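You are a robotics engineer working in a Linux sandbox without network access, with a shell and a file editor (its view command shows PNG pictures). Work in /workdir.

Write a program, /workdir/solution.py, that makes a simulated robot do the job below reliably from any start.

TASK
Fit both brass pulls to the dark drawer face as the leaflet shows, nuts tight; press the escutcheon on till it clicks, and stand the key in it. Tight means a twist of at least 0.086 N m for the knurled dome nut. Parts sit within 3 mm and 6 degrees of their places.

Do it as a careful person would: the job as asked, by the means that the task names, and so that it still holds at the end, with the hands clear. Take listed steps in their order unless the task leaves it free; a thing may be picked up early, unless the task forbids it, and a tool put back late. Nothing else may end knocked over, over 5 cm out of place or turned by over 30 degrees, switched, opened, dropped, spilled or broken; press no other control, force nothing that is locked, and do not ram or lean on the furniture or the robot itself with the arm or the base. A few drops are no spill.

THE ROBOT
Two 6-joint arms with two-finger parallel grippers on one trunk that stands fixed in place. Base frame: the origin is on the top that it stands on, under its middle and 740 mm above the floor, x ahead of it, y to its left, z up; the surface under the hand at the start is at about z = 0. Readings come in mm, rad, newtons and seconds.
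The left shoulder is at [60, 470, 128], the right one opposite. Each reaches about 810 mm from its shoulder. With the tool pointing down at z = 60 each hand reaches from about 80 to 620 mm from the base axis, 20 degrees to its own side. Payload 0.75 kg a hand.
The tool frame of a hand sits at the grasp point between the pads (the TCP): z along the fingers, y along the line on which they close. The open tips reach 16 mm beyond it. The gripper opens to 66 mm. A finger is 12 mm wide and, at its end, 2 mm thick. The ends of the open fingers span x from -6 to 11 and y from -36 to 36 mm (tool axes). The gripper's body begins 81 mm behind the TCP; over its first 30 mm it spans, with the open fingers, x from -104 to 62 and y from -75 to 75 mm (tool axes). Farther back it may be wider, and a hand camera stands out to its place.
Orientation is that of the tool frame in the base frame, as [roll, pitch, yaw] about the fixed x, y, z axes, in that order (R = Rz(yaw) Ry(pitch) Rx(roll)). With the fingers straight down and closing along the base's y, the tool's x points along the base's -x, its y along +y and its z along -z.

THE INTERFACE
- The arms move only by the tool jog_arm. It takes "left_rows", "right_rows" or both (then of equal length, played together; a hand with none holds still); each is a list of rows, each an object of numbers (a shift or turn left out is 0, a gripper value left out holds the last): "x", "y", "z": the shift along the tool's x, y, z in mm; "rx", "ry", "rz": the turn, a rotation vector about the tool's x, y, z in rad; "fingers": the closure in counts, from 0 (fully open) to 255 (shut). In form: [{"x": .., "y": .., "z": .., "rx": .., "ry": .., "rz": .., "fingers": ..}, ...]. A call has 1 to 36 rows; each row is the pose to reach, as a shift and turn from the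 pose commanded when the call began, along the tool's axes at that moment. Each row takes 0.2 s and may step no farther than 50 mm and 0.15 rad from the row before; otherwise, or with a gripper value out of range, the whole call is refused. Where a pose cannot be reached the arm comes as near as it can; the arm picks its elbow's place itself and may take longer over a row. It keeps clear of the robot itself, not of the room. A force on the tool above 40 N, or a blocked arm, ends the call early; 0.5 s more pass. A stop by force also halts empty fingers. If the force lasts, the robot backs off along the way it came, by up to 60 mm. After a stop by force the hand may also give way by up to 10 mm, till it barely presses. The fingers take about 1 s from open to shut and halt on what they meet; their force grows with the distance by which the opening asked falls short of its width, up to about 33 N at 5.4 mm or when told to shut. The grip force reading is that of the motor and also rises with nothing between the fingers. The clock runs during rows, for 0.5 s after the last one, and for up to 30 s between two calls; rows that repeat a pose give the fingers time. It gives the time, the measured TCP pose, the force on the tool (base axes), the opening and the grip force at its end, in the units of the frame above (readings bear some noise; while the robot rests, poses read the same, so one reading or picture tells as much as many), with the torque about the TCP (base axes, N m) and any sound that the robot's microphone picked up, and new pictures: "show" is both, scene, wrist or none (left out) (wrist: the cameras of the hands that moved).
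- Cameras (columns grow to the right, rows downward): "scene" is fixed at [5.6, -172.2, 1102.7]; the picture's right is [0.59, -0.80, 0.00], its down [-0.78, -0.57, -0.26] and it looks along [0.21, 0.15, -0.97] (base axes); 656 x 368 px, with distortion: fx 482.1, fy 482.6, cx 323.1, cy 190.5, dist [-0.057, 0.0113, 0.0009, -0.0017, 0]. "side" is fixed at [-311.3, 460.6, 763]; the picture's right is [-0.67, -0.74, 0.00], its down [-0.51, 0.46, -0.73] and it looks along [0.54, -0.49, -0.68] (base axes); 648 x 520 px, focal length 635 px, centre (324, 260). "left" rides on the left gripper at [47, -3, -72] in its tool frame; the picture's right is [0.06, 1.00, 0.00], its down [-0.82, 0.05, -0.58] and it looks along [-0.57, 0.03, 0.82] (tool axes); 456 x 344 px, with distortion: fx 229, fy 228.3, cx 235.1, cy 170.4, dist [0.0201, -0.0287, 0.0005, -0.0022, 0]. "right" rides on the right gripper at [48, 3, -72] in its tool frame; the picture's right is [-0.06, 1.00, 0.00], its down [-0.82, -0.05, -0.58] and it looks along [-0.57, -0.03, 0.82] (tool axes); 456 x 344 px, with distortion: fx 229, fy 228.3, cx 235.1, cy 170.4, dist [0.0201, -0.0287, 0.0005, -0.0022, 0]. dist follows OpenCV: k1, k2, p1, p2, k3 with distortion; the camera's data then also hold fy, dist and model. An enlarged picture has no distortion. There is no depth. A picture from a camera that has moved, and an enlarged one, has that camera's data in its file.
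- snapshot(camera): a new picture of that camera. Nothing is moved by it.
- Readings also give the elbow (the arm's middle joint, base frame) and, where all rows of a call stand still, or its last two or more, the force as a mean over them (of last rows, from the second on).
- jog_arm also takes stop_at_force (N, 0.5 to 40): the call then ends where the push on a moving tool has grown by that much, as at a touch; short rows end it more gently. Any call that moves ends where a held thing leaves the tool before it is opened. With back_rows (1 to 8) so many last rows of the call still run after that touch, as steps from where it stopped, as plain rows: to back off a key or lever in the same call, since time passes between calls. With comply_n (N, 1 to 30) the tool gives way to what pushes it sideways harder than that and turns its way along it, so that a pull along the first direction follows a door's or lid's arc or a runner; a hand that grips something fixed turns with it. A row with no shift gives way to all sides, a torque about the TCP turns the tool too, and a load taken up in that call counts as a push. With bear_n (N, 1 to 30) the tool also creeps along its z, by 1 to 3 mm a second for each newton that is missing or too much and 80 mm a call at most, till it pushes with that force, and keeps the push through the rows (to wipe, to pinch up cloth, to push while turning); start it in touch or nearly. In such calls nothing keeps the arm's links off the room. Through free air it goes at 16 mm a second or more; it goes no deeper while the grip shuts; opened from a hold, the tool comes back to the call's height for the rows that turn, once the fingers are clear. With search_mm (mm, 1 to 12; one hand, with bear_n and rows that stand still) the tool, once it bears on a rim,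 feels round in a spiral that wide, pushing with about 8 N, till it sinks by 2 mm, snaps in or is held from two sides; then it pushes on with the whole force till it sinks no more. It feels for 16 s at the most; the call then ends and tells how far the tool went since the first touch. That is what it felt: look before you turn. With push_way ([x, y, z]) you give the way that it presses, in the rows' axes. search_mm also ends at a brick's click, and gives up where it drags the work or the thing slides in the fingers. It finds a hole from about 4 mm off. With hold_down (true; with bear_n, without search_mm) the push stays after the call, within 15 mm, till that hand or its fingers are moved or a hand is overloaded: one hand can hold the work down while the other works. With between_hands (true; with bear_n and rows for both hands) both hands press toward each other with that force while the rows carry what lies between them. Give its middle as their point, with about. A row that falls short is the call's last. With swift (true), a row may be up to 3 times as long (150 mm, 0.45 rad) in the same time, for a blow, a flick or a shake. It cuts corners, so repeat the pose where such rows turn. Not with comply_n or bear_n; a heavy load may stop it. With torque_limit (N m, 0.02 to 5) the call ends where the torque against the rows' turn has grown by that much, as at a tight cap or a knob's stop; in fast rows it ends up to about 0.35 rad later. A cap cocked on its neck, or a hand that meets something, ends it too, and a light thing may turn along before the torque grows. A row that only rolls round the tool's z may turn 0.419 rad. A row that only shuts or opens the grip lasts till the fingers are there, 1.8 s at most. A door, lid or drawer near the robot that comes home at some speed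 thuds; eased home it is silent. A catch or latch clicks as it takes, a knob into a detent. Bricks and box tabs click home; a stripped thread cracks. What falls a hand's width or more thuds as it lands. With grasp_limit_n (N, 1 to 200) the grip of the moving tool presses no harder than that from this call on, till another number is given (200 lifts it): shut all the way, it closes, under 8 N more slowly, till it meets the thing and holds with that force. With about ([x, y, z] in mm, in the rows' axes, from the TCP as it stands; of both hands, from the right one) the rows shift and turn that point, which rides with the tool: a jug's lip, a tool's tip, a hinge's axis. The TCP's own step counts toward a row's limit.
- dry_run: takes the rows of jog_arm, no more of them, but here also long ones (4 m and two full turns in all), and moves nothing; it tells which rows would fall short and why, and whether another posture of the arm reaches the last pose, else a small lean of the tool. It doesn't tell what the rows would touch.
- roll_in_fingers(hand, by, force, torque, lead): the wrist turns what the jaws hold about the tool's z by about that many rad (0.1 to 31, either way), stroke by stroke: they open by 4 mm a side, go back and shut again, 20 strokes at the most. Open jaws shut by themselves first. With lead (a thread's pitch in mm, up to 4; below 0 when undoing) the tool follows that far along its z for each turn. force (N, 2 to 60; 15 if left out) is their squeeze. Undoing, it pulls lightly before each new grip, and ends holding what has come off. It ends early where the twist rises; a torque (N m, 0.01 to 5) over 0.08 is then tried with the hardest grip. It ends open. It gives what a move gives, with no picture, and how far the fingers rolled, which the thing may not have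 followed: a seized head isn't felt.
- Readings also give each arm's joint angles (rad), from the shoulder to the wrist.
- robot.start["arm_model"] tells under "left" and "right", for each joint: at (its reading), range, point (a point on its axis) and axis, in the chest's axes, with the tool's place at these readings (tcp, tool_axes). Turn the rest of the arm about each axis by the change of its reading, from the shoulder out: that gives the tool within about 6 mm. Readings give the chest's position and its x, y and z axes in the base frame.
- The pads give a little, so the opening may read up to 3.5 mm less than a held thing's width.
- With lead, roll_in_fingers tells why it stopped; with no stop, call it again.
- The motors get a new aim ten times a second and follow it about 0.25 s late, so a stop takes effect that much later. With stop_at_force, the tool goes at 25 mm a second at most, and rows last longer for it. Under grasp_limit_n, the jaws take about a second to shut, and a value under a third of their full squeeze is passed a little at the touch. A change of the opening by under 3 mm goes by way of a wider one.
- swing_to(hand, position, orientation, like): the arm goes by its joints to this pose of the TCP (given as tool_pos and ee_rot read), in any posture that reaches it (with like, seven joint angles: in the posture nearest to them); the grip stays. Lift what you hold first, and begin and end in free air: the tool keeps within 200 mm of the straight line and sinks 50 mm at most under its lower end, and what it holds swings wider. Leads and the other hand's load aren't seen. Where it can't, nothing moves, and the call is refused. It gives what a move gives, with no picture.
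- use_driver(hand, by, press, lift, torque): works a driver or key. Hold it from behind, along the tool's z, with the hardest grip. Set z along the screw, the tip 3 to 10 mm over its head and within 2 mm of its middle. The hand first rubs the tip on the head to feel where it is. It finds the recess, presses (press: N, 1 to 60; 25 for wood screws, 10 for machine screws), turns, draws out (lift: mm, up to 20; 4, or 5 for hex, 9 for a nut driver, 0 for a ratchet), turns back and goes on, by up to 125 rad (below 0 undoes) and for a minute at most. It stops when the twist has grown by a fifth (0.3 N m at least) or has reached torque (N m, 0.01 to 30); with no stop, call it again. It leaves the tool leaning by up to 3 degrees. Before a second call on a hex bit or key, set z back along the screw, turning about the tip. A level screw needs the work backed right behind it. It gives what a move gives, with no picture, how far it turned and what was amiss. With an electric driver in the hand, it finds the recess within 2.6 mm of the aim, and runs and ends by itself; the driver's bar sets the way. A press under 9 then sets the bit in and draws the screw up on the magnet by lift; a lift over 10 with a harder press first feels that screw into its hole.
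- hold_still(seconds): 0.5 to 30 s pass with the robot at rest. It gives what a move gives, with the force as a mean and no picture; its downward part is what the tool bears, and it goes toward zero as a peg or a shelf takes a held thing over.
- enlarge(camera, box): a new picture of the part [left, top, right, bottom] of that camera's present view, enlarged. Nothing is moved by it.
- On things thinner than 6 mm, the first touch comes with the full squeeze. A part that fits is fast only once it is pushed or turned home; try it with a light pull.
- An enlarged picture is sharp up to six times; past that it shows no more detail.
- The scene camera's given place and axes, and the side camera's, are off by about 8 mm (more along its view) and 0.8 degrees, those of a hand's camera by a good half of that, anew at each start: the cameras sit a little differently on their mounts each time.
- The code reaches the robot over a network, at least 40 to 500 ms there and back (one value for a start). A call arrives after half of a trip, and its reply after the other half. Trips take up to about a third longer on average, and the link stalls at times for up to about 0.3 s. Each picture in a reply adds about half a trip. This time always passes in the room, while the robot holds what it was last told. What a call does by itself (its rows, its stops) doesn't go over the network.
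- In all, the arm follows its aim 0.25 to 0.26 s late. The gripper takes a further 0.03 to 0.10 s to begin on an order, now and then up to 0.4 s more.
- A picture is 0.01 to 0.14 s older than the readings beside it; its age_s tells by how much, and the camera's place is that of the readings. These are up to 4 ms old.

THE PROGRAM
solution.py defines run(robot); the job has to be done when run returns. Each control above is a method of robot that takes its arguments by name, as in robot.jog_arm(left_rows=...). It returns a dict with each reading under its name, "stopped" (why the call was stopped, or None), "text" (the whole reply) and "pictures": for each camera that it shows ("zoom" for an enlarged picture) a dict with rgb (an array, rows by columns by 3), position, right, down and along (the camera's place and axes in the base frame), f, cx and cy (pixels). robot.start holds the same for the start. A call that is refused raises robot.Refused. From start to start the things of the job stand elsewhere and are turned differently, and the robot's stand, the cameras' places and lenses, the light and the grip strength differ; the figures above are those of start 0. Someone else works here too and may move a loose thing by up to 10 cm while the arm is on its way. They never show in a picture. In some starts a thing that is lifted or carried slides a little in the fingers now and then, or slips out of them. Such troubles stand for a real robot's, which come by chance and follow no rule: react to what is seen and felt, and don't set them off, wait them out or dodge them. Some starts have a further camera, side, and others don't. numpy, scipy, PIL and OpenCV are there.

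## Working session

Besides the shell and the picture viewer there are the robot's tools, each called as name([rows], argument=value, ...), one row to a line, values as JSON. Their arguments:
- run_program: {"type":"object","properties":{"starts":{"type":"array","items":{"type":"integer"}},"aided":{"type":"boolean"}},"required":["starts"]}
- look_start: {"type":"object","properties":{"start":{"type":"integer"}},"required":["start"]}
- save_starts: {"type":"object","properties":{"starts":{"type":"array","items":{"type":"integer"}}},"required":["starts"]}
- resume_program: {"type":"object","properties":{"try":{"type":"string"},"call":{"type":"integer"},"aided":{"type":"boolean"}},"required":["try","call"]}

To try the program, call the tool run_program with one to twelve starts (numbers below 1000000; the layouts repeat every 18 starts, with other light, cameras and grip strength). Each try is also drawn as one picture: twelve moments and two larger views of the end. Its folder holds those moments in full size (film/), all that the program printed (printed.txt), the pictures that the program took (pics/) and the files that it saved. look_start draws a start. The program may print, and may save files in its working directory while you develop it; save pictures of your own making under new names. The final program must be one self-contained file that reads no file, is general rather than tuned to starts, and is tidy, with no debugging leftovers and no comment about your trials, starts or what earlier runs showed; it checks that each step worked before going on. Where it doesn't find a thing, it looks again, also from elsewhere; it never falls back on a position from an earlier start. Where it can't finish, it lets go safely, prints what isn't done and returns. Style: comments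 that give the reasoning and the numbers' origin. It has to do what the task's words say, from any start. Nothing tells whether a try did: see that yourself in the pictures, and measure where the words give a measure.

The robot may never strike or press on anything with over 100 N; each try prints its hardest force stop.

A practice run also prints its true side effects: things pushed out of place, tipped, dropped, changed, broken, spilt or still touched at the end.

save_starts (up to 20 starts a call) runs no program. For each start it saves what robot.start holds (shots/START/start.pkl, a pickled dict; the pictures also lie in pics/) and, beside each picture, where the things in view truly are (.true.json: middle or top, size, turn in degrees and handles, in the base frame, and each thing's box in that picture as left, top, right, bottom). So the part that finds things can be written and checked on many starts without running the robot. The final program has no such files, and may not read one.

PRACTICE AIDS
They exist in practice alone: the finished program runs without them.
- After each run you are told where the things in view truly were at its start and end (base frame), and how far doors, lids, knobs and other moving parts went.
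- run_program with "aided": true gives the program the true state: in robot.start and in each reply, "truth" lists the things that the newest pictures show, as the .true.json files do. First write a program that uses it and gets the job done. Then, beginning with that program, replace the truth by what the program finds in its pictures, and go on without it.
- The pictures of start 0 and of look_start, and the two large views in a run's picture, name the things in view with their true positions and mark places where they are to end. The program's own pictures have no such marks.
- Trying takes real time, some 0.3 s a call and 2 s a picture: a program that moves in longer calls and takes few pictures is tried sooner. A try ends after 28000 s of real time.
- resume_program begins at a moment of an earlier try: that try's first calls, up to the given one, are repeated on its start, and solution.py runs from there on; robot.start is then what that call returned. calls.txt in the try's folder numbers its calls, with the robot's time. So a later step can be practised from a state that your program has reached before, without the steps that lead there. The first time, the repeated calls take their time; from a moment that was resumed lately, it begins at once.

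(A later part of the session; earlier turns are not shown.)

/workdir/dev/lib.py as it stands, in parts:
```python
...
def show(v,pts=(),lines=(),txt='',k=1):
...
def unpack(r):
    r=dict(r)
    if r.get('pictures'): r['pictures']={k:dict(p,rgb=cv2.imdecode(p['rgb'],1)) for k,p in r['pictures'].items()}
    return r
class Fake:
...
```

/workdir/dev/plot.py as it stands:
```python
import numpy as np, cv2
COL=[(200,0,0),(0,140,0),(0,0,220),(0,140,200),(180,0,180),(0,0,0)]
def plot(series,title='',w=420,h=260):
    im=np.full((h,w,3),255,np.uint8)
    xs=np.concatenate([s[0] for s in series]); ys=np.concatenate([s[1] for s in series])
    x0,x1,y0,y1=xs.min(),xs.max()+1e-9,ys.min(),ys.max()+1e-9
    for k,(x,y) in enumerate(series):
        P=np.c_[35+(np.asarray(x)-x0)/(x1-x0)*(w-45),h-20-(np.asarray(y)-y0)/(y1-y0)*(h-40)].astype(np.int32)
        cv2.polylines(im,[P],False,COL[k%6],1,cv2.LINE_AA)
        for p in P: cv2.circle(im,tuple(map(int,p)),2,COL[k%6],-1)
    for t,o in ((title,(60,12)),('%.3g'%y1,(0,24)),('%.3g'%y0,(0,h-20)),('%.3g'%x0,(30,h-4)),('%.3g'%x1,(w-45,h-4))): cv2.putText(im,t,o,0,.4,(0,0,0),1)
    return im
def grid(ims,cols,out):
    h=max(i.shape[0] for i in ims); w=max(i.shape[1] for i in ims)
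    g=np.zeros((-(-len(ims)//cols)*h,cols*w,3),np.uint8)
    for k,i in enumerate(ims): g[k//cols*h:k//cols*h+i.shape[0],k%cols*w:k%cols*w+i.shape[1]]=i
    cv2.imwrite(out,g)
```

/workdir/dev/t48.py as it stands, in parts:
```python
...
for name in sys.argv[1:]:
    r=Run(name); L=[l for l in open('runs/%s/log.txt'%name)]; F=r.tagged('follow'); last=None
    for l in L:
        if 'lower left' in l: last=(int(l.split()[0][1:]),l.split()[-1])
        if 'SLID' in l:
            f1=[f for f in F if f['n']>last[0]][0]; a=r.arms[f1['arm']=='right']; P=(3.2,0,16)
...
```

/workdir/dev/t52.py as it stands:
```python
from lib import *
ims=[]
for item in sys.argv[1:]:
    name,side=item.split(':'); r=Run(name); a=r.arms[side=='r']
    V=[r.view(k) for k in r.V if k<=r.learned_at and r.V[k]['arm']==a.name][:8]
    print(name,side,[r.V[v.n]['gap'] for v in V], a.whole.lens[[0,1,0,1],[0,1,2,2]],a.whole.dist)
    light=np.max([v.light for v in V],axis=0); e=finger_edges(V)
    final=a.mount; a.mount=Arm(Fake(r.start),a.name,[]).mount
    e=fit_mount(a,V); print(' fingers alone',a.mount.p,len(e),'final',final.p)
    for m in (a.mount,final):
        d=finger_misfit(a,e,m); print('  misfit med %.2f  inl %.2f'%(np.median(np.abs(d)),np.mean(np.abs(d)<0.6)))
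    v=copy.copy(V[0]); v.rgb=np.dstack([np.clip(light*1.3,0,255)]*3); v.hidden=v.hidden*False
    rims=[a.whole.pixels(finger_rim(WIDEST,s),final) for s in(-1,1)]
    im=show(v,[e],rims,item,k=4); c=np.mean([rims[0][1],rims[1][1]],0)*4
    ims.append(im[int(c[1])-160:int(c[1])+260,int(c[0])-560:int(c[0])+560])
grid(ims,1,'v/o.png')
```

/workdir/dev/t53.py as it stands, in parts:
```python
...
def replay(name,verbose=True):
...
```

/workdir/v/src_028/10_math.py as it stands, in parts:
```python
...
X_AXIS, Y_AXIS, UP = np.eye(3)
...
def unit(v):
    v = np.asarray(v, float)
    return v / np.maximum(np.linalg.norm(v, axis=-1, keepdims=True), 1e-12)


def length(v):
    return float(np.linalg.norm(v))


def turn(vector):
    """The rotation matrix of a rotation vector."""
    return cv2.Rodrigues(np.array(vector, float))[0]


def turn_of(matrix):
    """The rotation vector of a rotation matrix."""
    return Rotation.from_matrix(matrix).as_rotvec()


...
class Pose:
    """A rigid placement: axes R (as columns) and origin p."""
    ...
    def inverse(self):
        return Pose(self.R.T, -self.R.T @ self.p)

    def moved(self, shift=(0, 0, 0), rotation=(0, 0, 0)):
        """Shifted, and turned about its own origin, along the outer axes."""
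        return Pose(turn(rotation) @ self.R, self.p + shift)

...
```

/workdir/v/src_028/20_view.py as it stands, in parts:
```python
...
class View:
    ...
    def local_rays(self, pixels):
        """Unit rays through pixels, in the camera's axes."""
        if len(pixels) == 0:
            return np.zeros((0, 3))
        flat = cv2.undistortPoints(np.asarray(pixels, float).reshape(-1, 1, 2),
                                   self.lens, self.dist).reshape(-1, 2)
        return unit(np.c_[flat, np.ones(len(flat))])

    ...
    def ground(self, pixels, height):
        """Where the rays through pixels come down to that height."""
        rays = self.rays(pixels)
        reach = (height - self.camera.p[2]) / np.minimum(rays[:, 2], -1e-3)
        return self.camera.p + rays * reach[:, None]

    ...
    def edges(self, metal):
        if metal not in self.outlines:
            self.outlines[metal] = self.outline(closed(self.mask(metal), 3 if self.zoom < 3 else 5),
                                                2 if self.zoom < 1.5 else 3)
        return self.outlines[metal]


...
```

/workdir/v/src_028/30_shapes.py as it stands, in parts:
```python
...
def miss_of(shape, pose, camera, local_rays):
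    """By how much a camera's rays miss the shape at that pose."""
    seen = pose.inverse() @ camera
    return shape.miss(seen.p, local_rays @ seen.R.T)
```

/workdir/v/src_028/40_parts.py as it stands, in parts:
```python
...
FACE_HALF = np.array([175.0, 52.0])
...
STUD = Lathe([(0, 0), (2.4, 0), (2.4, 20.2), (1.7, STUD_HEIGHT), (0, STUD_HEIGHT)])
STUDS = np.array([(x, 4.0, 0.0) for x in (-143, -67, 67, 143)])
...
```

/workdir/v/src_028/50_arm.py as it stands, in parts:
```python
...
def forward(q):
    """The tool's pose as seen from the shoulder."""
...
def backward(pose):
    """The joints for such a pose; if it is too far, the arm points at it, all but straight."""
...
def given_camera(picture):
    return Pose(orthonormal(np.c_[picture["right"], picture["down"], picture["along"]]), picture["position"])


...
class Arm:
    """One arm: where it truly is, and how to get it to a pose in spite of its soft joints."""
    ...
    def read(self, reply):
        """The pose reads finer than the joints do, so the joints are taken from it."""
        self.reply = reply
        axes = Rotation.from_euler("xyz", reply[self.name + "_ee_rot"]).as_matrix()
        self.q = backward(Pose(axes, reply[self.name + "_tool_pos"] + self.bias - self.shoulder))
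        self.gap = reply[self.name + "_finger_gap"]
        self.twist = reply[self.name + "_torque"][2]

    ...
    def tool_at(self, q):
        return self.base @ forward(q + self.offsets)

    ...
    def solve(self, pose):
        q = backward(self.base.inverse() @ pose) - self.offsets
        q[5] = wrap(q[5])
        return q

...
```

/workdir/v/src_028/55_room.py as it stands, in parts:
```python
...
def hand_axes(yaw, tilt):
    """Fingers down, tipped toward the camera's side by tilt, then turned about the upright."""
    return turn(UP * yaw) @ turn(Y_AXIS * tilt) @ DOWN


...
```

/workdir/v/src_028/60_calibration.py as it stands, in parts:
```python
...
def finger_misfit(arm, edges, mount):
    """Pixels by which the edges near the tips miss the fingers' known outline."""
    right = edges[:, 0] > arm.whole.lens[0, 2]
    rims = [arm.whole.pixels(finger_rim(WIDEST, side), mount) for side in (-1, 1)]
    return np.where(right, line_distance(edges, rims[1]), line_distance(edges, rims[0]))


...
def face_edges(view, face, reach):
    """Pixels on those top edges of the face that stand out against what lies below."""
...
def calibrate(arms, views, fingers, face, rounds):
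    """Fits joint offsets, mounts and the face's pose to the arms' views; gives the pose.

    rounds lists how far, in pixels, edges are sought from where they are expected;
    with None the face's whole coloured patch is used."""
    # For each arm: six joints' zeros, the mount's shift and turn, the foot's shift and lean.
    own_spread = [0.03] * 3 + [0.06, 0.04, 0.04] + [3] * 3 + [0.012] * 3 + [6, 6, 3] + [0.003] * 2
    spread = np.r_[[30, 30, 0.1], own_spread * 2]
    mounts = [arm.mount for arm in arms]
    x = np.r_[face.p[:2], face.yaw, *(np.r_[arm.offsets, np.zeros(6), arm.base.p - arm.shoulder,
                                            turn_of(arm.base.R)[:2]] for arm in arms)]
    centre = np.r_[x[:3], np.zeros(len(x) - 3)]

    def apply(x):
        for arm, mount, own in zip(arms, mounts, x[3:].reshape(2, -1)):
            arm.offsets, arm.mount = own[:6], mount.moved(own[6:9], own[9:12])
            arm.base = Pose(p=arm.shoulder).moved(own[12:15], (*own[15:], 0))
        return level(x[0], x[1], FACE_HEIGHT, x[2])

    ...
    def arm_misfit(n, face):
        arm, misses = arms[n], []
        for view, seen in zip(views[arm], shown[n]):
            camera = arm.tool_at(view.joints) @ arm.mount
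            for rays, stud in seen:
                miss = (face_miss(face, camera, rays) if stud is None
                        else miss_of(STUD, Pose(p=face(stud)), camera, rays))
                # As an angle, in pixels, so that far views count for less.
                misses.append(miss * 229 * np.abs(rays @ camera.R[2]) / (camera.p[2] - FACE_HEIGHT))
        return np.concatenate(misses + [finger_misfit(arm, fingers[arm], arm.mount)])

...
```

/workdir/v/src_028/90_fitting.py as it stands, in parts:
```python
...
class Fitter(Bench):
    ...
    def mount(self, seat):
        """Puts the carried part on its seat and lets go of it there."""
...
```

```bash
cd /workdir; cat > dev/t55.py <<'E'
# calibration with extra unknowns
import t53,lib,inspect
from lib import *
src=open('/workdir/src/60_calibration.py').read()
HS,FS=float(sys.argv[1]),float(sys.argv[2])
src=src.replace("+ [6, 6, 3] + [0.003] * 2","+ [6, 6, 3] + [0.003] * 2+[%r,%r]"%(HS,FS))
src=src.replace("turn_of(arm.base.R)[:2]] for arm in arms)]","turn_of(arm.base.R)[:2],getattr(arm,'hl',0),getattr(arm,'fs',0)] for arm in arms)]")
src=src.replace("(*own[15:], 0))","(*own[15:17], 0)); arm.hl,arm.fs=own[17:]")
src=src.replace("            for rays, stud in seen:\n","            for rays, stud in seen:\n                rays=unit(rays*(1,1,1+arm.fs))\n")
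src=src.replace("    right = edges[:, 0] >","    c=arm.whole.lens[:2,2]; edges=c+(edges-c)/(1+getattr(arm,'fs',0))\n    right = edges[:, 0] >")
exec(src,lib.__dict__); t53.calibrate=lib.calibrate; t53.fit_mount=lib.fit_mount; t53.finger_misfit=lib.finger_misfit
lib.Arm.tool_at=lambda s,q: s.base@forward(q+s.offsets)@Pose(p=UP*getattr(s,'hl',0))
for name in sys.argv[3:]:
    r,arms,views,fingers,face,m,alone=t53.replay(name,False)
    s=name[-2:]+' m%.3f'%m
    for a,af,al in zip(arms,r.arms_final,alone):
        q=af.solve(Pose(hand_axes(-a.side*1.3,0),(180,a.side*60,16)))
        s+=' | dz %.1f f%.2f hl %.1f fs %.3f b%s tip %+.1f'%(a.mount.p[2]-al[2],np.median(np.abs(lib.finger_misfit(a,fingers[a],a.mount))),a.hl,a.fs,(a.base.p-a.shoulder).round(1),a.tool_at(q)((3,0,16))[2]-(af.base@forward(q+af.offsets))((3,0,16))[2])
    print(s,flush=True)
E
nproc; for a in "1e-4 1e-6" "4 1e-6" "1e-4 0.02" "4 0.02"; do echo $a; python dev/t55.py $a 028_start66 028_start84 025_start46; done
```

```text
2
1e-4 1e-6
66 m0.157 | dz -4.0 f1.56 hl 0.0 fs -0.000 b[-3.6  3.8 -1. ] tip +0.0 | dz -0.0 f0.07 hl -0.0 fs -0.000 b[12.3  0.  -0.3] tip +0.0
84 m0.161 | dz -0.3 f0.17 hl -0.0 fs -0.000 b[-3.5  4.4  1.1] tip -0.0 | dz -0.3 f0.07 hl -0.0 fs -0.000 b[ 9.3 -0.7 -1.6] tip -0.0
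46 m0.169 | dz -0.6 f0.20 hl -0.0 fs -0.000 b[-2.6  3.1  0.9] tip +0.0 | dz -0.2 f0.11 hl -0.0 fs -0.000 b[10.4  0.3 -0.2] tip -0.0
4 1e-6
66 m0.165 | dz -3.5 f1.17 hl -0.4 fs -0.000 b[-2.   3.3 -0.6] tip +0.5 | dz -0.0 f0.08 hl -0.1 fs -0.000 b[12.6 -0.6 -0.4] tip +0.0
84 m0.161 | dz -0.2 f0.16 hl -0.5 fs -0.000 b[-2.4  5.6  0.7] tip +0.1 | dz -0.3 f0.07 hl -0.6 fs -0.000 b[10.2  0.4 -2.2] tip +0.1
46 m0.166 | dz -0.3 f0.11 hl -1.0 fs -0.000 b[-0.8  1.9 -0. ] tip +0.4 | dz -0.1 f0.08 hl -0.9 fs -0.000 b[10.3 -1.1 -1. ] tip +0.3
1e-4 0.02
66 m0.159 | dz -3.0 f1.29 hl 0.0 fs -0.004 b[-2.9  3.7 -0.6] tip +0.2 | dz 0.0 f0.08 hl -0.0 fs -0.001 b[11.4 -0.2 -0.3] tip -0.0
84 m0.152 | dz 0.1 f0.13 hl -0.0 fs -0.004 b[-2.5  5.   0.8] tip -0.3 | dz -0.1 f0.07 hl -0.0 fs -0.002 b[ 9.3 -0.1 -1.5] tip -0.1
46 m0.164 | dz -0.1 f0.12 hl -0.0 fs -0.003 b[-3.   3.4  1.4] tip -0.0 | dz 0.1 f0.08 hl -0.0 fs -0.003 b[11.6  0.8  0.3] tip -0.2
4 0.02
66 m0.181 | dz -0.8 f0.29 hl -2.0 fs -0.008 b[-4.6  3.3 -0.4] tip +2.1 | dz 0.0 f0.08 hl -0.1 fs -0.000 b[12.1 -0.7 -0.3] tip -0.0
84 m0.152 | dz 0.1 f0.13 hl -0.1 fs -0.004 b[-2.   4.6  0.7] tip -0.3 | dz -0.0 f0.06 hl -0.6 fs -0.002 b[10.  -0.4 -2.1] tip -0.0
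46 m0.163 | dz 0.1 f0.10 hl -0.9 fs -0.003 b[-1.4  1.2  0.6] tip +0.3 | dz 0.1 f0.07 hl -0.8 fs -0.002 b[10.3 -1.6 -0.7] tip +0.1
```

```bash
cd /workdir; cat > dev/t56.py <<'E'
import t53,lib
from lib import *
src=open('/workdir/src/60_calibration.py').read()
src=src.replace("+ [3] * 3 + [0.012] * 3 + [6, 6, 3]","+ [%s] * 3 + [%s] * 3 + [6, 6, 3]"%tuple(sys.argv[1:3]))
exec(src,lib.__dict__); t53.calibrate=lib.calibrate
r,arms,views,fingers,face,m,alone=t53.replay(sys.argv[3]); a=arms[0]; ims=[]
for v in views[a]:
    e=face_edges(v,face,round(3*v.zoom)); s='%3d z%.1f h%3.0f t%2.0f '%(v.n,v.zoom,v.camera.p[2]-36,180-a.tool_at(v.joints).tilt*57.3)
    if len(e):
        P=face.inverse()(v.ground(e,36)); d=np.abs(P[:,:2])-FACE_HALF; k=d.argmax(1)
        for ax,sg in((0,-1),(0,1),(1,-1),(1,1)):
            w=(k==ax)&(P[:,ax]*sg>0); s+=' %s%s %5.2f(%3d)'%('-+'[sg>0],'xy'[ax],np.median(d[w,ax]),w.sum()) if w.sum()>3 else ' '*14
    else: s+=' '*56
    for at in STUDS:
        st=face.moved(face.R@at); rays=v.local_rays(v.edges('brass')); d=miss_of(STUD,st,v.camera,rays); d=d[np.abs(d)<1.5]
        if len(d)>8 and length(st.p-v.camera.p)<300: s+=' s%.2f~%.2f'%(d.mean(),d.std())
    print(s)
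    if v.zoom<1.2: ims.append(show(v,[e],txt=str(v.n)))
grid(ims[:18],4,'v/o.png')
E
python dev/t56.py 0.05 0.0005 028_start66;  python dev/t56.py 3 0.012 028_start66 | tail -29
```

```text
  fingers None | [ 51.   -4.3 -82.4] f0.07 b[0. 0. 0.] o[0. 0. 0. 0. 0. 0.] | [ 43.5   3.2 -66.8] f0.08 b[0. 0. 0.] o[0. 0. 0. 0. 0. 0.]
  rough 0.24 | [ 51.   -4.3 -82.4] f0.07 b[ 0.2 -2.8  0.8] o[-0.3 -0.7  0.6 -0.7  2.9  3.3] | [ 43.5   3.2 -66.8] f0.08 b[0.5 2.6 0.5] o[ 0.   0.3 -0.6  1.8  1.5  2.4]
  final 0.25 | [ 51.1  -4.3 -82.5] f0.38 b[-2.7  3.7  2.3] o[ 1.7 -0.3  0.4 -1.4  2.1  4.7] | [ 43.5   3.2 -66.8] f0.15 b[12.8  0.1  0.1] o[ 0.8  0.1 -0.2  2.   1.1  2.8]
  7 z1.0 h295 t14                              -y -1.01( 39)              
  9 z1.0 h289 t12                                                         
 11 z1.0 h291 t12                              -y -1.69( 57)              
 13 z1.0 h282 t12                +x -0.46( 24)               +y -0.03( 52)
 15 z1.0 h297 t14  -x -0.25( 24) +x -3.39( 24)               +y -0.65( 67)
 17 z1.0 h323 t27                                            +y -1.35(  8)
 19 z1.0 h316 t18  -x -1.09( 11)                                          
 21 z1.0 h320 t27                              -y  0.80( 35)              
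 66 z1.0 h169 t 1  -x -0.79( 11)               -y -0.97( 31) +y -0.19( 60) s-0.13~0.42 s-0.40~0.33
 67 z1.9 h169 t 1  -x -0.78( 12)               -y -0.96( 17) +y -0.07( 33) s-0.04~0.40 s-0.16~0.55
 69 z1.0 h234 t16  -x -0.44( 17)               -y -0.63( 37) +y -0.28( 65) s-0.33~0.38 s-0.13~0.51
 70 z2.6 h234 t16  -x -0.43( 13)               -y -0.54( 19) +y -0.32( 25) s-0.23~0.48 s-0.14~0.52
 72 z1.0 h165 t14  -x  0.13( 24)                             +y  0.21( 53) s-0.22~0.48 s-0.04~0.83
 73 z2.0 h165 t14  -x  0.26( 21)                             +y  0.15( 34) s-0.03~0.24 s-0.00~0.90
 75 z1.0 h170 t 1                +x -0.39( 18) -y -1.07( 11) +y  0.27( 27) s0.20~0.86 s-0.12~0.58 s-0.23~0.67
 76 z1.9 h170 t 1                +x -0.38( 18)               +y  0.36( 27) s-0.11~0.59 s-0.09~0.77
 78 z1.0 h178 t 1  -x  0.05( 23)               -y  0.20( 30) +y -0.99( 19) s0.01~0.85 s0.04~0.81
 79 z2.0 h178 t 1  -x  0.11( 24)               -y  0.21( 30) +y -0.96( 19) s-0.07~0.63 s0.20~1.02
 81 z1.0 h267 t18  -x -0.58( 24)               -y -0.16( 28) +y -0.41( 50) s-0.17~0.37
 82 z3.0 h267 t18  -x -0.60( 15)               -y -0.09( 18) +y -0.52( 27) s-0.24~0.52 s-0.13~0.48
 84 z1.0 h176 t18                                            +y  0.57( 61) s-0.43~0.37 s-0.72~0.51
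 85 z2.3 h176 t18                                            +y  0.55( 41) s-0.21~0.38 s-0.29~0.87
 87 z1.0 h169 t 1                +x  0.60( 17) -y -0.12( 32) +y -0.84( 24) s-0.15~0.88 s-0.04~0.33
 88 z1.9 h169 t 1                +x  0.62( 14) -y -0.10( 19) +y -0.86( 25) s-0.00~1.01 s-0.03~0.33
 90 z1.0 h243 t16  -x -1.32( 20)               -y -0.64( 74) +y -0.10( 40) s-0.20~0.68 s-0.38~0.38
 91 z2.7 h243 t16  -x -1.17( 13)               -y -0.60( 22) +y -0.10( 23) s0.02~0.61 s-0.13~0.32
 93 z1.0 h173 t 1                +x -0.09( 19) -y  0.08( 20)               s-0.04~0.94 s-0.06~0.74
 94 z1.9 h173 t 1                +x -0.06( 14) -y  0.37( 12)               s-0.08~1.06 s-0.13~0.68
  final 0.16 | [ 52.3  -4.2 -86.4] f1.56 b[-3.6  3.8 -1. ] o[ 1.7 -0.   0.1 -1.4  2.4  4.8] | [ 43.5   2.9 -66.8] f0.07 b[12.3  0.  -0.3] o[ 0.8  0.1 -0.3  1.9  1.1  2.9]
  7 z1.0 h297 t14                              -y  0.17( 40)              
  9 z1.0 h291 t13                                                         
 11 z1.0 h293 t12                              -y -0.03( 57)              
 13 z1.0 h283 t12                +x -0.31( 24)               +y  0.39( 53)
 15 z1.0 h299 t14  -x  0.17( 24) +x -1.90( 24)               +y -0.12( 67)
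 17 z1.0 h325 t27                                            +y -0.18(  8)
 19 z1.0 h318 t18  -x -0.63( 12)                                          
 21 z1.0 h322 t28                              -y  0.12( 36)              
 66 z1.0 h171 t 1  -x -0.04( 12)               -y -0.13( 31) +y -0.00( 60) s-0.10~0.18 s-0.38~0.34
 67 z1.9 h171 t 1  -x -0.03( 12)               -y -0.11( 17) +y  0.13( 33) s-0.03~0.21 s-0.14~0.31
 69 z1.0 h236 t16  -x -0.07( 17)               -y  0.01( 38) +y -0.04( 65) s-0.31~0.37 s-0.15~0.32
 70 z2.6 h236 t16  -x -0.06( 14)               -y  0.09( 19) +y -0.07( 25) s-0.21~0.45 s-0.14~0.31
 72 z1.0 h166 t14  -x -0.04( 24)                             +y  0.03( 53) s-0.23~0.52 s-0.30~0.25
 73 z2.0 h166 t14  -x  0.10( 22)                             +y -0.01( 34) s-0.00~0.21 s-0.10~0.24
 75 z1.0 h172 t 1                +x  0.20( 19) -y -0.06( 13) +y  0.07( 27) s0.04~0.31 s-0.12~0.26 s-0.23~0.21
 76 z1.9 h172 t 1                +x  0.17( 19)               +y  0.12( 27) s-0.11~0.27 s-0.13~0.31
 78 z1.0 h180 t 1  -x  0.08( 23)               -y  0.05( 30) +y  0.08( 19) s-0.04~0.46 s-0.37~0.43
 79 z2.0 h180 t 1  -x  0.14( 24)               -y  0.05( 30) +y  0.12( 20) s-0.10~0.32 s-0.13~0.42
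 81 z1.0 h269 t18  -x -0.16( 24)               -y -0.04( 28) +y  0.16( 50) s-0.15~0.25
 82 z3.0 h269 t18  -x -0.15( 16)               -y  0.01( 18) +y  0.10( 27) s-0.22~0.43 s-0.12~0.33
 84 z1.0 h177 t18                                            +y -0.07( 63) s-0.42~0.52 s-0.67~0.28
 85 z2.3 h177 t18                                            +y -0.12( 40) s-0.15~0.44 s-0.31~0.49
 87 z1.0 h170 t 1                +x -0.04( 17) -y  0.13( 32) +y -0.19( 25) s-0.35~0.43 s-0.06~0.29
 88 z1.9 h170 t 1                +x -0.04( 12) -y  0.07( 19) +y -0.21( 25) s-0.18~0.25 s-0.01~0.19
 90 z1.0 h245 t16  -x -0.33( 20)               -y -0.16( 73) +y  0.09( 40) s-0.26~0.56 s-0.36~0.44
 91 z2.7 h245 t16  -x -0.20( 14)               -y  0.14( 22) +y  0.07( 23) s-0.16~0.51 s-0.09~0.35
 93 z1.0 h174 t 1                +x  0.07( 19) -y -0.17( 20)               s-0.34~0.48 s-0.31~0.49
 94 z1.9 h174 t 1                +x  0.14( 14) -y -0.10( 12)               s-0.25~0.52 s-0.17~0.30
```

```bash
cd /workdir; cat > dev/t57.py <<'E'
# calibration with the fingers' x as a nuisance
import t53,lib,inspect
from lib import *
src=open('/workdir/src/60_calibration.py').read()
SX,SY=float(sys.argv[1]),float(sys.argv[2])
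src=src.replace("+ [6, 6, 3] + [0.003] * 2","+ [6, 6, 3] + [0.003] * 2+[%r,%r]"%(SX,SY))
src=src.replace("turn_of(arm.base.R)[:2]] for arm in arms)]","turn_of(arm.base.R)[:2],0,0] for arm in arms)]")
src=src.replace("(*own[15:], 0))","(*own[15:17], 0)); arm.fx=np.r_[own[17:],0]")
src=src.replace("[finger_misfit(arm, fingers[arm], arm.mount)]","[finger_misfit(arm, fingers[arm], arm.mount.moved(arm.fx))]")
exec(src,lib.__dict__); t53.calibrate=lib.calibrate
for name in sys.argv[3:]:
    r,arms,views,fingers,face,m,alone=t53.replay(name,False)
    s=name[-2:]+' m%.3f'%m
    for a,af,al in zip(arms,r.arms_final,alone):
        q=af.solve(Pose(hand_axes(-a.side*1.3,0),(180,a.side*60,16)))
        s+=' | z%.0f dz %4.1f f%.2f fx%s bz%4.1f tip%s'%(al[2],a.mount.p[2]-al[2],np.median(np.abs(lib.finger_misfit(a,fingers[a],a.mount.moved(a.fx)))),np.array2string(a.fx[:2],formatter={'float':'{:4.1f}'.format}),(a.base.p-a.shoulder)[2],np.array2string(face.inverse()(a.tool_at(q)((3,0,16)))-r.face.inverse()(af.tool_at(q)((3,0,16))),formatter={'float':'{:4.1f}'.format}))
    print(s,flush=True)
E
(python dev/t57.py 1 1e-4 $(cd runs; ls -d 028_*) > v/a.txt 2>&1 &  python dev/t57.py 1 1e-4 $(cd runs; ls -d 025_*) > v/b.txt 2>&1; wait); cat v/a.txt v/b.txt
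```

```text
52 m0.130 | z-69 dz  0.2 f0.09 fx[-0.3  0.0] bz-0.0 tip[ 0.1  0.1  0.1] | z-73 dz -0.1 f0.08 fx[-0.2  0.0] bz-0.6 tip[-0.0  0.0  0.1]
53 m0.160 | z-71 dz -0.3 f0.14 fx[-0.1  0.0] bz 1.2 tip[ 0.0  0.0  0.0] | z-72 dz -0.0 f0.10 fx[-0.3 -0.0] bz 0.4 tip[-0.1  0.1  0.1]
54 m0.118 | z-77 dz  0.1 f0.10 fx[-0.4  0.0] bz 0.8 tip[ 0.1  0.1  0.2] | z-72 dz  0.2 f0.08 fx[-0.4 -0.0] bz-1.0 tip[ 0.0  0.1  0.2]
59 m0.120 | z-71 dz -0.1 f0.07 fx[-0.1  0.0] bz 0.9 tip[ 0.0  0.0  0.0] | z-70 dz -0.1 f0.06 fx[-0.0 -0.0] bz-2.7 tip[ 0.0  0.0 -0.0]
61 m0.119 | z-66 dz -0.1 f0.08 fx[-0.1  0.0] bz 0.9 tip[ 0.0  0.1 -0.0] | z-74 dz  0.0 f0.10 fx[-0.3  0.0] bz-1.5 tip[ 0.0  0.1  0.1]
62 m0.137 | z-63 dz  0.1 f0.10 fx[-0.2 -0.0] bz 0.5 tip[-0.0  0.1  0.0] | z-77 dz  0.0 f0.08 fx[-0.0  0.0] bz-0.4 tip[ 0.0 -0.0  0.0]
65 m0.149 | z-78 dz  0.1 f0.09 fx[-0.3  0.0] bz 0.9 tip[-0.0  0.1  0.0] | z-76 dz -0.0 f0.07 fx[-0.3 -0.0] bz-0.1 tip[-0.0  0.1  0.1]
66 m0.147 | z-82 dz -2.0 f0.68 fx[-1.3 -0.0] bz 0.4 tip[-0.2  0.2  1.5] | z-67 dz -0.1 f0.07 fx[ 0.0 -0.0] bz-0.3 tip[ 0.0  0.0 -0.0]
68 m0.146 | z-73 dz  0.1 f0.10 fx[-0.2 -0.0] bz 1.1 tip[-0.0  0.1  0.1] | z-69 dz -0.1 f0.06 fx[-0.0  0.0] bz-0.5 tip[ 0.0  0.0  0.0]
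77 m0.153 | z-76 dz  0.0 f0.10 fx[-0.3 -0.0] bz 1.6 tip[-0.0  0.1  0.1] | z-70 dz -0.1 f0.13 fx[-0.2 -0.0] bz-1.4 tip[-0.1  0.1  0.0]
84 m0.152 | z-61 dz -0.1 f0.11 fx[-0.5  0.0] bz 0.9 tip[ 0.0  0.2  0.0] | z-73 dz -0.2 f0.07 fx[-0.1 -0.0] bz-1.5 tip[-0.0  0.0  0.0]
37 m0.139 | z-66 dz -0.2 f0.12 fx[-0.3 -0.0] bz 0.1 tip[-0.0  0.1  0.1] | z-67 dz -0.3 f0.10 fx[ 0.1 -0.0] bz-0.2 tip[ 0.0 -0.1  0.0]
38 m0.127 | z-66 dz  0.2 f0.08 fx[-0.4  0.0] bz 0.7 tip[ 0.0  0.1  0.0] | z-72 dz -0.1 f0.09 fx[-0.1 -0.0] bz-0.2 tip[-0.0  0.0  0.0]
39 m0.138 | z-60 dz  0.2 f0.10 fx[-0.5  0.0] bz 0.5 tip[-0.2  0.2  0.0] | z-75 dz -0.3 f0.08 fx[ 0.1 -0.0] bz-0.8 tip[ 0.0 -0.0 -0.0]
40 m0.141 | z-76 dz -0.1 f0.08 fx[-0.1 -0.0] bz 0.6 tip[-0.0  0.0  0.1] | z-71 dz  0.2 f0.08 fx[-0.1  0.0] bz 0.3 tip[ 0.0  0.0  0.0]
41 m0.112 | z-67 dz  0.1 f0.08 fx[-0.3 -0.0] bz 0.5 tip[ 0.0  0.1  0.0] | z-72 dz  0.1 f0.06 fx[-0.3  0.0] bz-1.7 tip[ 0.0  0.1  0.2]
42 m0.139 | z-76 dz  0.1 f0.09 fx[-0.4 -0.0] bz 1.2 tip[-0.0  0.2  0.1] | z-73 dz  0.2 f0.07 fx[-0.3 -0.0] bz-0.1 tip[ 0.0  0.1  0.1]
44 m0.137 | z-77 dz  0.0 f0.07 fx[-0.3 -0.0] bz-0.4 tip[-0.1  0.2  0.1] | z-70 dz  0.1 f0.07 fx[ 0.0 -0.0] bz 0.1 tip[ 0.0 -0.0 -0.0]
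45 m0.122 | z-67 dz -0.1 f0.07 fx[-0.0  0.0] bz 0.5 tip[ 0.0  0.0  0.0] | z-78 dz  0.1 f0.07 fx[-0.1 -0.0] bz-2.2 tip[-0.0  0.0  0.0]
46 m0.160 | z-81 dz -0.1 f0.11 fx[-0.5 -0.0] bz 1.8 tip[-0.1  0.2  0.3] | z-71 dz -0.0 f0.07 fx[-0.3 -0.0] bz 0.4 tip[ 0.0  0.1 -0.0]
49 m0.123 | z-73 dz -0.0 f0.06 fx[-0.5 -0.0] bz 0.8 tip[-0.1  0.2  0.1] | z-73 dz -0.1 f0.10 fx[-0.2 -0.0] bz-1.5 tip[ 0.0  0.1 -0.0]
51 m0.146 | z-75 dz  0.2 f0.08 fx[-0.1  0.0] bz 0.1 tip[ 0.0  0.0  0.0] | z-74 dz -0.1 f0.08 fx[ 0.0 -0.0] bz 0.0 tip[-0.0 -0.0  0.0]
```

```bash
cd /workdir; sed -i 's/rims=\[a.whole.pixels(finger_rim(WIDEST,s),final)/rims=[a.whole.pixels(finger_rim(WIDEST,s),a.mount)/' dev/t52.py; python dev/t52.py 028_start66:l 025_start46:l; python dev/t57.py 3 1 028_start66
```

```text
028_start66 l [66.0, 66.0, 66.0, 66.0, 66.0, 66.0, 66.0, 66.0] [229.  228.3 234.6 169.9] [ 0.02 -0.03  0.   -0.    0.  ]
 fingers alone [ 51.01  -4.3  -82.42] 252 final [ 52.31  -4.22 -86.38]
  misfit med 0.07  inl 1.00
  misfit med 1.56  inl 0.46
025_start46 l [65.8, 65.8, 65.8, 65.8, 65.8, 65.8, 65.8, 65.8] [229.  228.3 234.6 169.9] [ 0.02 -0.03  0.   -0.    0.  ]
 fingers alone [ 51.25  -3.29 -80.72] 246 final [ 51.63  -2.82 -81.33]
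  misfit med 0.08  inl 1.00
  misfit med 0.20  inl 0.90
66 m0.149 | z-82 dz -1.7 f0.38 fx[-1.5  0.4] bz 0.5 tip[-0.3  0.2  1.7] | z-67 dz -0.0 f0.07 fx[-0.0 -0.2] bz-0.1 tip[ 0.2  0.0 -0.0]
```

View /workdir/v/o.png

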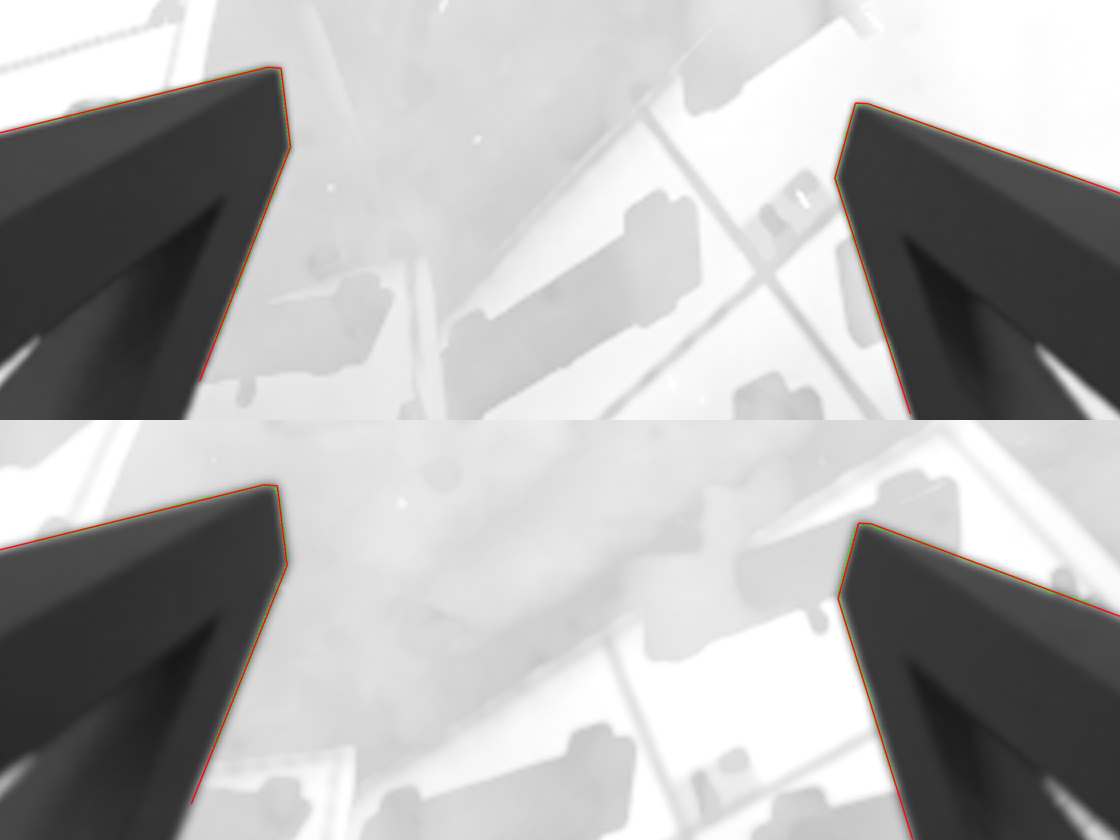

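```bash
cd /workdir; cat > dev/t58.py <<'E'
from lib import *
M={1:turn((-.4902,-.4612,1.4594)),-1:turn((-.4696,-.4979,1.5742))}
for pat in sys.argv[1:]:
  for f in sorted(glob.glob('/workdir/runs/%s_start*/rec.pkl'%pat)):
    with open(f,'rb') as h:
        R=[]
        for i in range(100): R.append(pickle.load(h))
    st=unpack(R[0][2]); s=f.split('/')[-2][-2:]
    for name in('left','right'):
        a=Arm(Fake(st),name,[]); G=[]; P=[]
        for c in R[1:]:
            p=(c[2].get('pictures') or {}).get(name)
            if p:
                t=Pose(Rotation.from_euler('xyz',c[2][name+'_ee_rot']).as_matrix(),c[2][name+'_tool_pos']); m=t.inverse()@given_camera(p); G.append(turn_of(m.R@M[a.side].T)); P.append(m.p)
        f2=lambda x:np.array2string(np.array(x),formatter={'float':'{:5.2f}'.format})
        s+=' | start%s later%s sd%.2f p%s'%(f2(turn_of(a.given_mount.R@M[a.side].T)*57.3),f2(np.median(G,0)*57.3),np.std(G,0).max()*57.3,np.median(P,0).round(1))
    print(s)
E
python dev/t58.py 028
```

```text
Traceback (most recent call last):
  File "/workdir/dev/t58.py", line 14, in <module>
    t=Pose(Rotation.from_euler('xyz',c[2][name+'_ee_rot']).as_matrix(),c[2][name+'_tool_pos']); m=t.inverse()@given_camera(p); G.append(turn_of(m.R@M[a.side].T)); P.append(m.p)
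                                     ~~~~^^^^^^^^^^^^^^^^
KeyError: 'left_ee_rot'
```

```bash
cd /workdir; python - <<'E'
s=open('dev/t58.py').read()
s=s.replace("        for c in R[1:]:\n","        last=None\n        for c in R[1:]:\n            if name+'_ee_rot' in c[2]: last=c\n").replace("if p:\n","if p and last:\n                c=last\n")
open('dev/t58.py','w').write(s)
E
python dev/t58.py 028 025
```

```text
52 | start[ 0.06 -0.03 -0.05] later[ 0.01 -0.02 -0.07] sd0.04 p[ 48.1  -3.  -70.9] | start[ 0.04  0.00 -0.10] later[ 0.05  0.02 -0.06] sd0.05 p[ 47.6   2.9 -72.6]
53 | start[ 0.08 -0.06  0.00] later[ 0.01 -0.04  0.01] sd0.06 p[ 47.6  -2.4 -71.2] | start[ 0.05  0.01 -0.02] later[ 0.05  0.01  0.01] sd0.05 p[ 47.5   2.7 -72.3]
54 | start[ 0.04  0.02 -0.01] later[ 0.02 -0.03 -0.02] sd0.04 p[ 47.9  -3.3 -71.2] | start[ 0.04  0.01 -0.04] later[ 0.04  0.06 -0.00] sd0.04 p[ 47.6   2.9 -72.3]
59 | start[ 0.10 -0.06  0.08] later[ 0.02 -0.01  0.05] sd0.05 p[ 46.8  -2.8 -71.1] | start[ 0.03  0.08 -0.01] later[ 0.04  0.03  0.05] sd0.04 p[ 47.8   2.8 -72.5]
61 | start[ 0.00 -0.02  0.01] later[ 0.04  0.00  0.01] sd0.03 p[ 47.5  -3.3 -71.2] | start[ 0.07  0.07  0.05] later[ 0.02  0.04  0.03] sd0.06 p[ 47.6   2.9 -72.3]
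62 | start[-0.03 -0.08 -0.04] later[-0.03 -0.01  0.03] sd0.08 p[ 47.8  -2.4 -71. ] | start[-0.03 -0.04  0.05] later[ 0.04 -0.08  0.01] sd0.08 p[ 47.6   2.8 -72.5]
65 | start[ 0.03 -0.09  0.10] later[-0.01  0.01  0.04] sd0.05 p[ 47.9  -3.1 -71. ] | start[-0.01 -0.01  0.02] later[-0.01 -0.01  0.07] sd0.05 p[ 47.6   2.8 -72.6]
66 | start[ 0.06 -0.04 -0.03] later[ 0.02 -0.04 -0.02] sd0.05 p[ 46.1  -2.7 -68.8] | start[-0.00 -0.05  0.04] later[ 0.04  0.03 -0.03] sd0.06 p[ 47.5   2.8 -72.4]
68 | start[-0.04  0.01 -0.03] later[ 0.01  0.02  0.03] sd0.05 p[ 47.2  -2.5 -71.1] | start[-0.04  0.10  0.03] later[-0.01 -0.00  0.00] sd0.04 p[ 47.6   2.8 -72.3]
77 | start[-0.15  0.02 -0.01] later[-0.07  0.03  0.02] sd0.08 p[ 48.   -3.  -70.8] | start[-0.07 -0.06 -0.02] later[-0.02 -0.04  0.02] sd0.09 p[ 47.6   2.9 -72.7]
84 | start[ 0.04  0.05  0.06] later[ 0.02  0.01  0.06] sd0.06 p[ 47.1  -3.5 -71. ] | start[-0.06  0.04  0.12] later[-0.01  0.04  0.07] sd0.06 p[ 47.9   2.9 -72.6]
37 | start[-0.05  0.01 -0.09] later[-0.02  0.06 -0.03] sd0.06 p[ 48.   -2.8 -70.9] | start[-0.12  0.08  0.02] later[-0.02  0.01 -0.04] sd0.06 p[ 47.7   3.  -72.6]
38 | start[ 0.00  0.03 -0.02] later[ 0.02  0.02  0.00] sd0.04 p[ 48.1  -2.9 -71. ] | start[ 0.01  0.10 -0.01] later[-0.00  0.01 -0.01] sd0.06 p[ 47.6   2.9 -72.4]
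39 | start[ 0.01 -0.01  0.04] later[ 0.00  0.00  0.02] sd0.05 p[ 47.9  -2.5 -70.9] | start[-0.05 -0.02 -0.01] later[-0.03  0.03  0.01] sd0.05 p[ 47.6   2.8 -72.5]
40 | start[-0.06  0.01  0.04] later[ 0.01  0.01  0.02] sd0.06 p[ 47.2  -3.4 -71. ] | start[ 0.01  0.08  0.07] later[ 0.01  0.01  0.00] sd0.06 p[ 47.7   2.9 -72.4]
41 | start[ 0.11  0.08 -0.08] later[ 0.09 -0.03  0.03] sd0.09 p[ 47.6  -3.4 -71.1] | start[ 0.14  0.10 -0.01] later[ 0.04  0.11 -0.02] sd0.08 p[ 47.6   2.9 -72.4]
42 | start[-0.06  0.00 -0.01] later[ 0.01  0.03  0.00] sd0.04 p[ 47.5  -2.3 -71. ] | start[ 0.01  0.09 -0.01] later[-0.00  0.01 -0.01] sd0.05 p[ 47.5   2.7 -72.5]
44 | start[-0.04 -0.00 -0.10] later[ 0.01  0.01 -0.03] sd0.05 p[ 47.   -2.8 -71.2] | start[-0.01  0.01 -0.04] later[ 0.02  0.02 -0.04] sd0.06 p[ 47.7   2.7 -72.4]
45 | start[-0.04 -0.07  0.04] later[-0.00 -0.05 -0.02] sd0.06 p[ 47.   -3.1 -71.1] | start[ 0.03 -0.03 -0.04] later[ 0.05  0.00  0.00] sd0.07 p[ 47.7   2.8 -72.5]
46 | start[-0.02  0.04  0.05] later[ 0.00  0.01  0.01] sd0.06 p[ 47.6  -2.3 -71. ] | start[-0.01  0.06 -0.02] later[ 0.03  0.01 -0.00] sd0.04 p[ 47.6   2.9 -72.5]
49 | start[-0.07  0.13 -0.02] later[ 0.04  0.08  0.01] sd0.09 p[ 47.4  -3.5 -71. ] | start[ 0.02  0.13 -0.05] later[-0.04  0.01 -0.04] sd0.07 p[ 47.8   2.9 -72.7]
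51 | start[ 0.08 -0.11 -0.03] later[-0.01 -0.04  0.02] sd0.06 p[ 47.8  -2.2 -70.9] | start[-0.06 -0.08  0.09] later[ 0.04 -0.03  0.04] sd0.08 p[ 47.5   2.8 -72.7]
```

```bash
cd /workdir; cat > dev/t59.py <<'E'
from lib import *
f2=lambda x:np.array2string(np.array(x),formatter={'float':'{:5.1f}'.format})
for pat in sys.argv[1:]:
  for f in sorted(glob.glob('/workdir/runs/%s_start*/rec.pkl'%pat)):
    with open(f,'rb') as h:
        R=[]
        for i in range(100): R.append(pickle.load(h))
    st=unpack(R[0][2]); s=f.split('/')[-2][-2:]
    for name in('left','right'):
        a=Arm(Fake(st),name,[]); A=[]; B=[]; last=None; J=[]
        for c in R:
            if name+'_ee_rot' in c[2]: last=c[2]
            p=(c[2].get('pictures') or {}).get(name)
            if p:
                t=Pose(Rotation.from_euler('xyz',last[name+'_ee_rot']).as_matrix(),last[name+'_tool_pos'])
                A.append(np.c_[t.R,np.eye(3)]); B.append(np.array(p['position'])-t.p)
                q=np.array(last[name+'_joint angles'])[[0,1,3,4,5,6]]; q0=backward(t.moved(-a.shoulder)); sg=np.sign(q*q0)
                if not J: 
                    if s=='52': print(q,q0)
                J.append(forward(q*sg).moved(a.shoulder).inverse()(p['position']))
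        x=np.linalg.lstsq(np.concatenate(A),np.concatenate(B),rcond=None)[0]
        s+=' | fit%s b%s st%s J0%s'%(f2(x[:3]),f2(x[3:]),f2(A[0][:,:3].T@B[0]),f2(J[0]))
    print(s)
E
python dev/t59.py 028 025
```

```text
[ 0.46 -0.21  1.35  0.    2.02  0.46] [-0.46 -0.21  1.35 -0.    2.02 -0.46]
52 | fit[ 47.6  -2.9 -71.4] b[ -0.6   0.5  -0.4] st[ 48.4  -2.3 -71.0] J0[ 48.3  -2.1 -70.9] | fit[ 47.5   2.8 -71.6] b[ -0.1   0.2   1.0] st[ 47.7   3.1 -72.8] J0[ 47.5   3.4 -72.4]
53 | fit[ 47.5  -2.8 -71.8] b[  0.1   0.7  -0.7] st[ 47.2  -2.0 -71.1] J0[ 47.6  -2.6 -71.2] | fit[ 47.6   2.8 -71.8] b[  0.1   0.1   0.5] st[ 47.3   2.9 -72.6] J0[ 47.3   2.9 -72.5]
54 | fit[ 47.5  -2.9 -71.7] b[ -0.7  -0.0  -0.6] st[ 48.2  -3.2 -70.9] J0[ 48.6  -3.0 -70.2] | fit[ 47.5   2.8 -71.7] b[ -0.1   0.1   0.7] st[ 47.8   2.9 -72.5] J0[ 47.9   2.9 -72.5]
59 | fit[ 47.4  -2.8 -71.6] b[  0.4  -0.7  -0.6] st[ 47.1  -3.3 -71.3] J0[ 46.9  -3.6 -70.9] | fit[ 47.6   2.8 -71.5] b[ -0.0  -0.1   1.0] st[ 47.6   2.6 -72.5] J0[ 47.6   2.9 -72.1]
61 | fit[ 47.6  -2.8 -71.7] b[ -0.4  -0.5  -0.5] st[ 47.9  -3.2 -71.2] J0[ 47.9  -3.2 -71.1] | fit[ 47.5   2.8 -71.8] b[ -0.2   0.0   0.5] st[ 47.8   2.7 -72.4] J0[ 47.5   2.8 -72.0]
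62 | fit[ 47.5  -2.8 -71.5] b[ -0.1   0.8  -0.5] st[ 47.4  -1.9 -71.2] J0[ 47.6  -2.2 -71.7] | fit[ 47.5   2.9 -71.1] b[  0.2   0.1   1.4] st[ 47.6   2.7 -72.4] J0[ 47.3   3.0 -72.7]
65 | fit[ 47.5  -2.8 -71.5] b[ -0.7   0.3  -0.5] st[ 48.2  -2.4 -70.9] J0[ 48.0  -2.8 -71.2] | fit[ 47.5   2.9 -71.7] b[ -0.1   0.1   0.9] st[ 47.7   3.1 -72.5] J0[ 47.4   2.9 -72.5]
66 | fit[ 45.8  -2.8 -69.1] b[ -0.4   0.6  -0.3] st[ 46.3  -1.9 -68.7] J0[ 46.1  -2.1 -68.9] | fit[ 47.6   2.8 -71.9] b[  0.1   0.2   0.5] st[ 47.6   2.9 -72.3] J0[ 47.3   2.8 -72.6]
68 | fit[ 47.5  -2.9 -71.5] b[  0.7   0.3  -0.4] st[ 46.9  -2.9 -71.1] J0[ 46.5  -2.5 -71.0] | fit[ 47.6   2.9 -71.9] b[  0.1  -0.0   0.4] st[ 47.2   2.8 -72.2] J0[ 47.4   2.8 -72.1]
77 | fit[ 47.5  -2.8 -71.2] b[ -0.7   0.6  -0.3] st[ 48.2  -2.6 -71.0] J0[ 47.8  -2.4 -71.2] | fit[ 47.5   2.9 -71.4] b[  0.0   0.2   1.3] st[ 47.6   2.7 -72.5] J0[ 47.6   3.1 -72.5]
84 | fit[ 47.5  -2.9 -71.7] b[ -0.2  -0.9  -0.8] st[ 47.9  -3.5 -70.7] J0[ 47.7  -3.7 -70.7] | fit[ 47.5   2.9 -71.3] b[ -0.1  -0.1   1.3] st[ 47.9   2.8 -72.3] J0[ 47.8   2.7 -72.6]
37 | fit[ 47.5  -2.9 -71.7] b[ -0.7   0.6  -0.8] st[ 48.4  -2.3 -70.8] J0[ 48.2  -2.2 -70.9] | fit[ 47.6   2.9 -71.7] b[ -0.0   0.2   0.9] st[ 47.7   3.3 -72.6] J0[ 47.5   3.3 -72.2]
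38 | fit[ 47.5  -2.8 -71.4] b[ -0.8   0.5  -0.4] st[ 48.1  -2.4 -71.2] J0[ 47.8  -2.5 -70.6] | fit[ 47.5   2.9 -71.4] b[  0.0   0.2   1.0] st[ 47.5   3.0 -72.7] J0[ 47.2   2.9 -73.0]
39 | fit[ 47.5  -2.8 -71.4] b[ -0.1   0.8  -0.4] st[ 47.6  -2.0 -71.1] J0[ 47.6  -2.5 -70.9] | fit[ 47.5   2.9 -71.4] b[  0.1   0.0   1.1] st[ 47.4   3.0 -72.6] J0[ 47.7   3.0 -72.2]
40 | fit[ 47.5  -2.8 -71.6] b[ -0.2  -0.8  -0.7] st[ 47.8  -3.6 -70.8] J0[ 47.6  -3.3 -71.3] | fit[ 47.5   2.9 -71.6] b[ -0.1  -0.1   0.9] st[ 47.7   3.0 -72.8] J0[ 47.9   3.0 -72.9]
41 | fit[ 47.5  -2.9 -71.9] b[ -0.7  -0.2  -0.8] st[ 48.4  -3.0 -71.1] J0[ 48.0  -3.1 -70.6] | fit[ 47.5   2.8 -71.6] b[ -0.1   0.0   0.8] st[ 47.6   2.8 -72.2] J0[ 47.5   3.2 -72.3]
42 | fit[ 47.6  -2.9 -71.5] b[  0.6   0.5  -0.5] st[ 46.8  -2.2 -70.6] J0[ 47.2  -2.3 -71.0] | fit[ 47.5   2.7 -71.8] b[  0.1  -0.0   0.8] st[ 47.4   2.6 -72.6] J0[ 47.2   2.9 -72.3]
44 | fit[ 47.6  -3.0 -71.7] b[  0.6  -0.4  -0.7] st[ 46.9  -3.8 -71.0] J0[ 47.1  -3.5 -71.4] | fit[ 47.5   2.8 -71.6] b[ -0.1  -0.2   0.8] st[ 47.5   2.5 -72.5] J0[ 47.4   2.4 -73.2]
45 | fit[ 47.5  -2.9 -71.5] b[  0.3  -0.8  -0.5] st[ 47.3  -3.6 -71.0] J0[ 46.8  -3.9 -70.9] | fit[ 47.5   2.8 -71.7] b[ -0.1  -0.2   0.8] st[ 47.7   2.5 -72.8] J0[ 47.1   2.7 -72.5]
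46 | fit[ 47.5  -2.8 -71.5] b[  0.2   0.7  -0.6] st[ 47.0  -2.1 -70.7] J0[ 47.3  -2.3 -70.7] | fit[ 47.6   2.9 -71.4] b[  0.2   0.2   1.1] st[ 47.6   3.1 -72.5] J0[ 48.0   3.0 -72.9]
49 | fit[ 47.5  -2.8 -71.2] b[ -0.5  -0.7  -0.3] st[ 48.0  -3.5 -70.8] J0[ 48.0  -3.1 -70.8] | fit[ 47.4   2.9 -71.5] b[ -0.2  -0.0   1.2] st[ 47.6   3.0 -72.8] J0[ 47.9   3.0 -73.0]
51 | fit[ 47.6  -2.8 -71.8] b[  0.2   1.0  -0.9] st[ 47.3  -1.9 -70.9] J0[ 47.2  -1.9 -70.5] | fit[ 47.5   2.9 -72.0] b[  0.1   0.1   0.7] st[ 47.4   2.9 -72.6] J0[ 47.7   3.1 -72.6]
```

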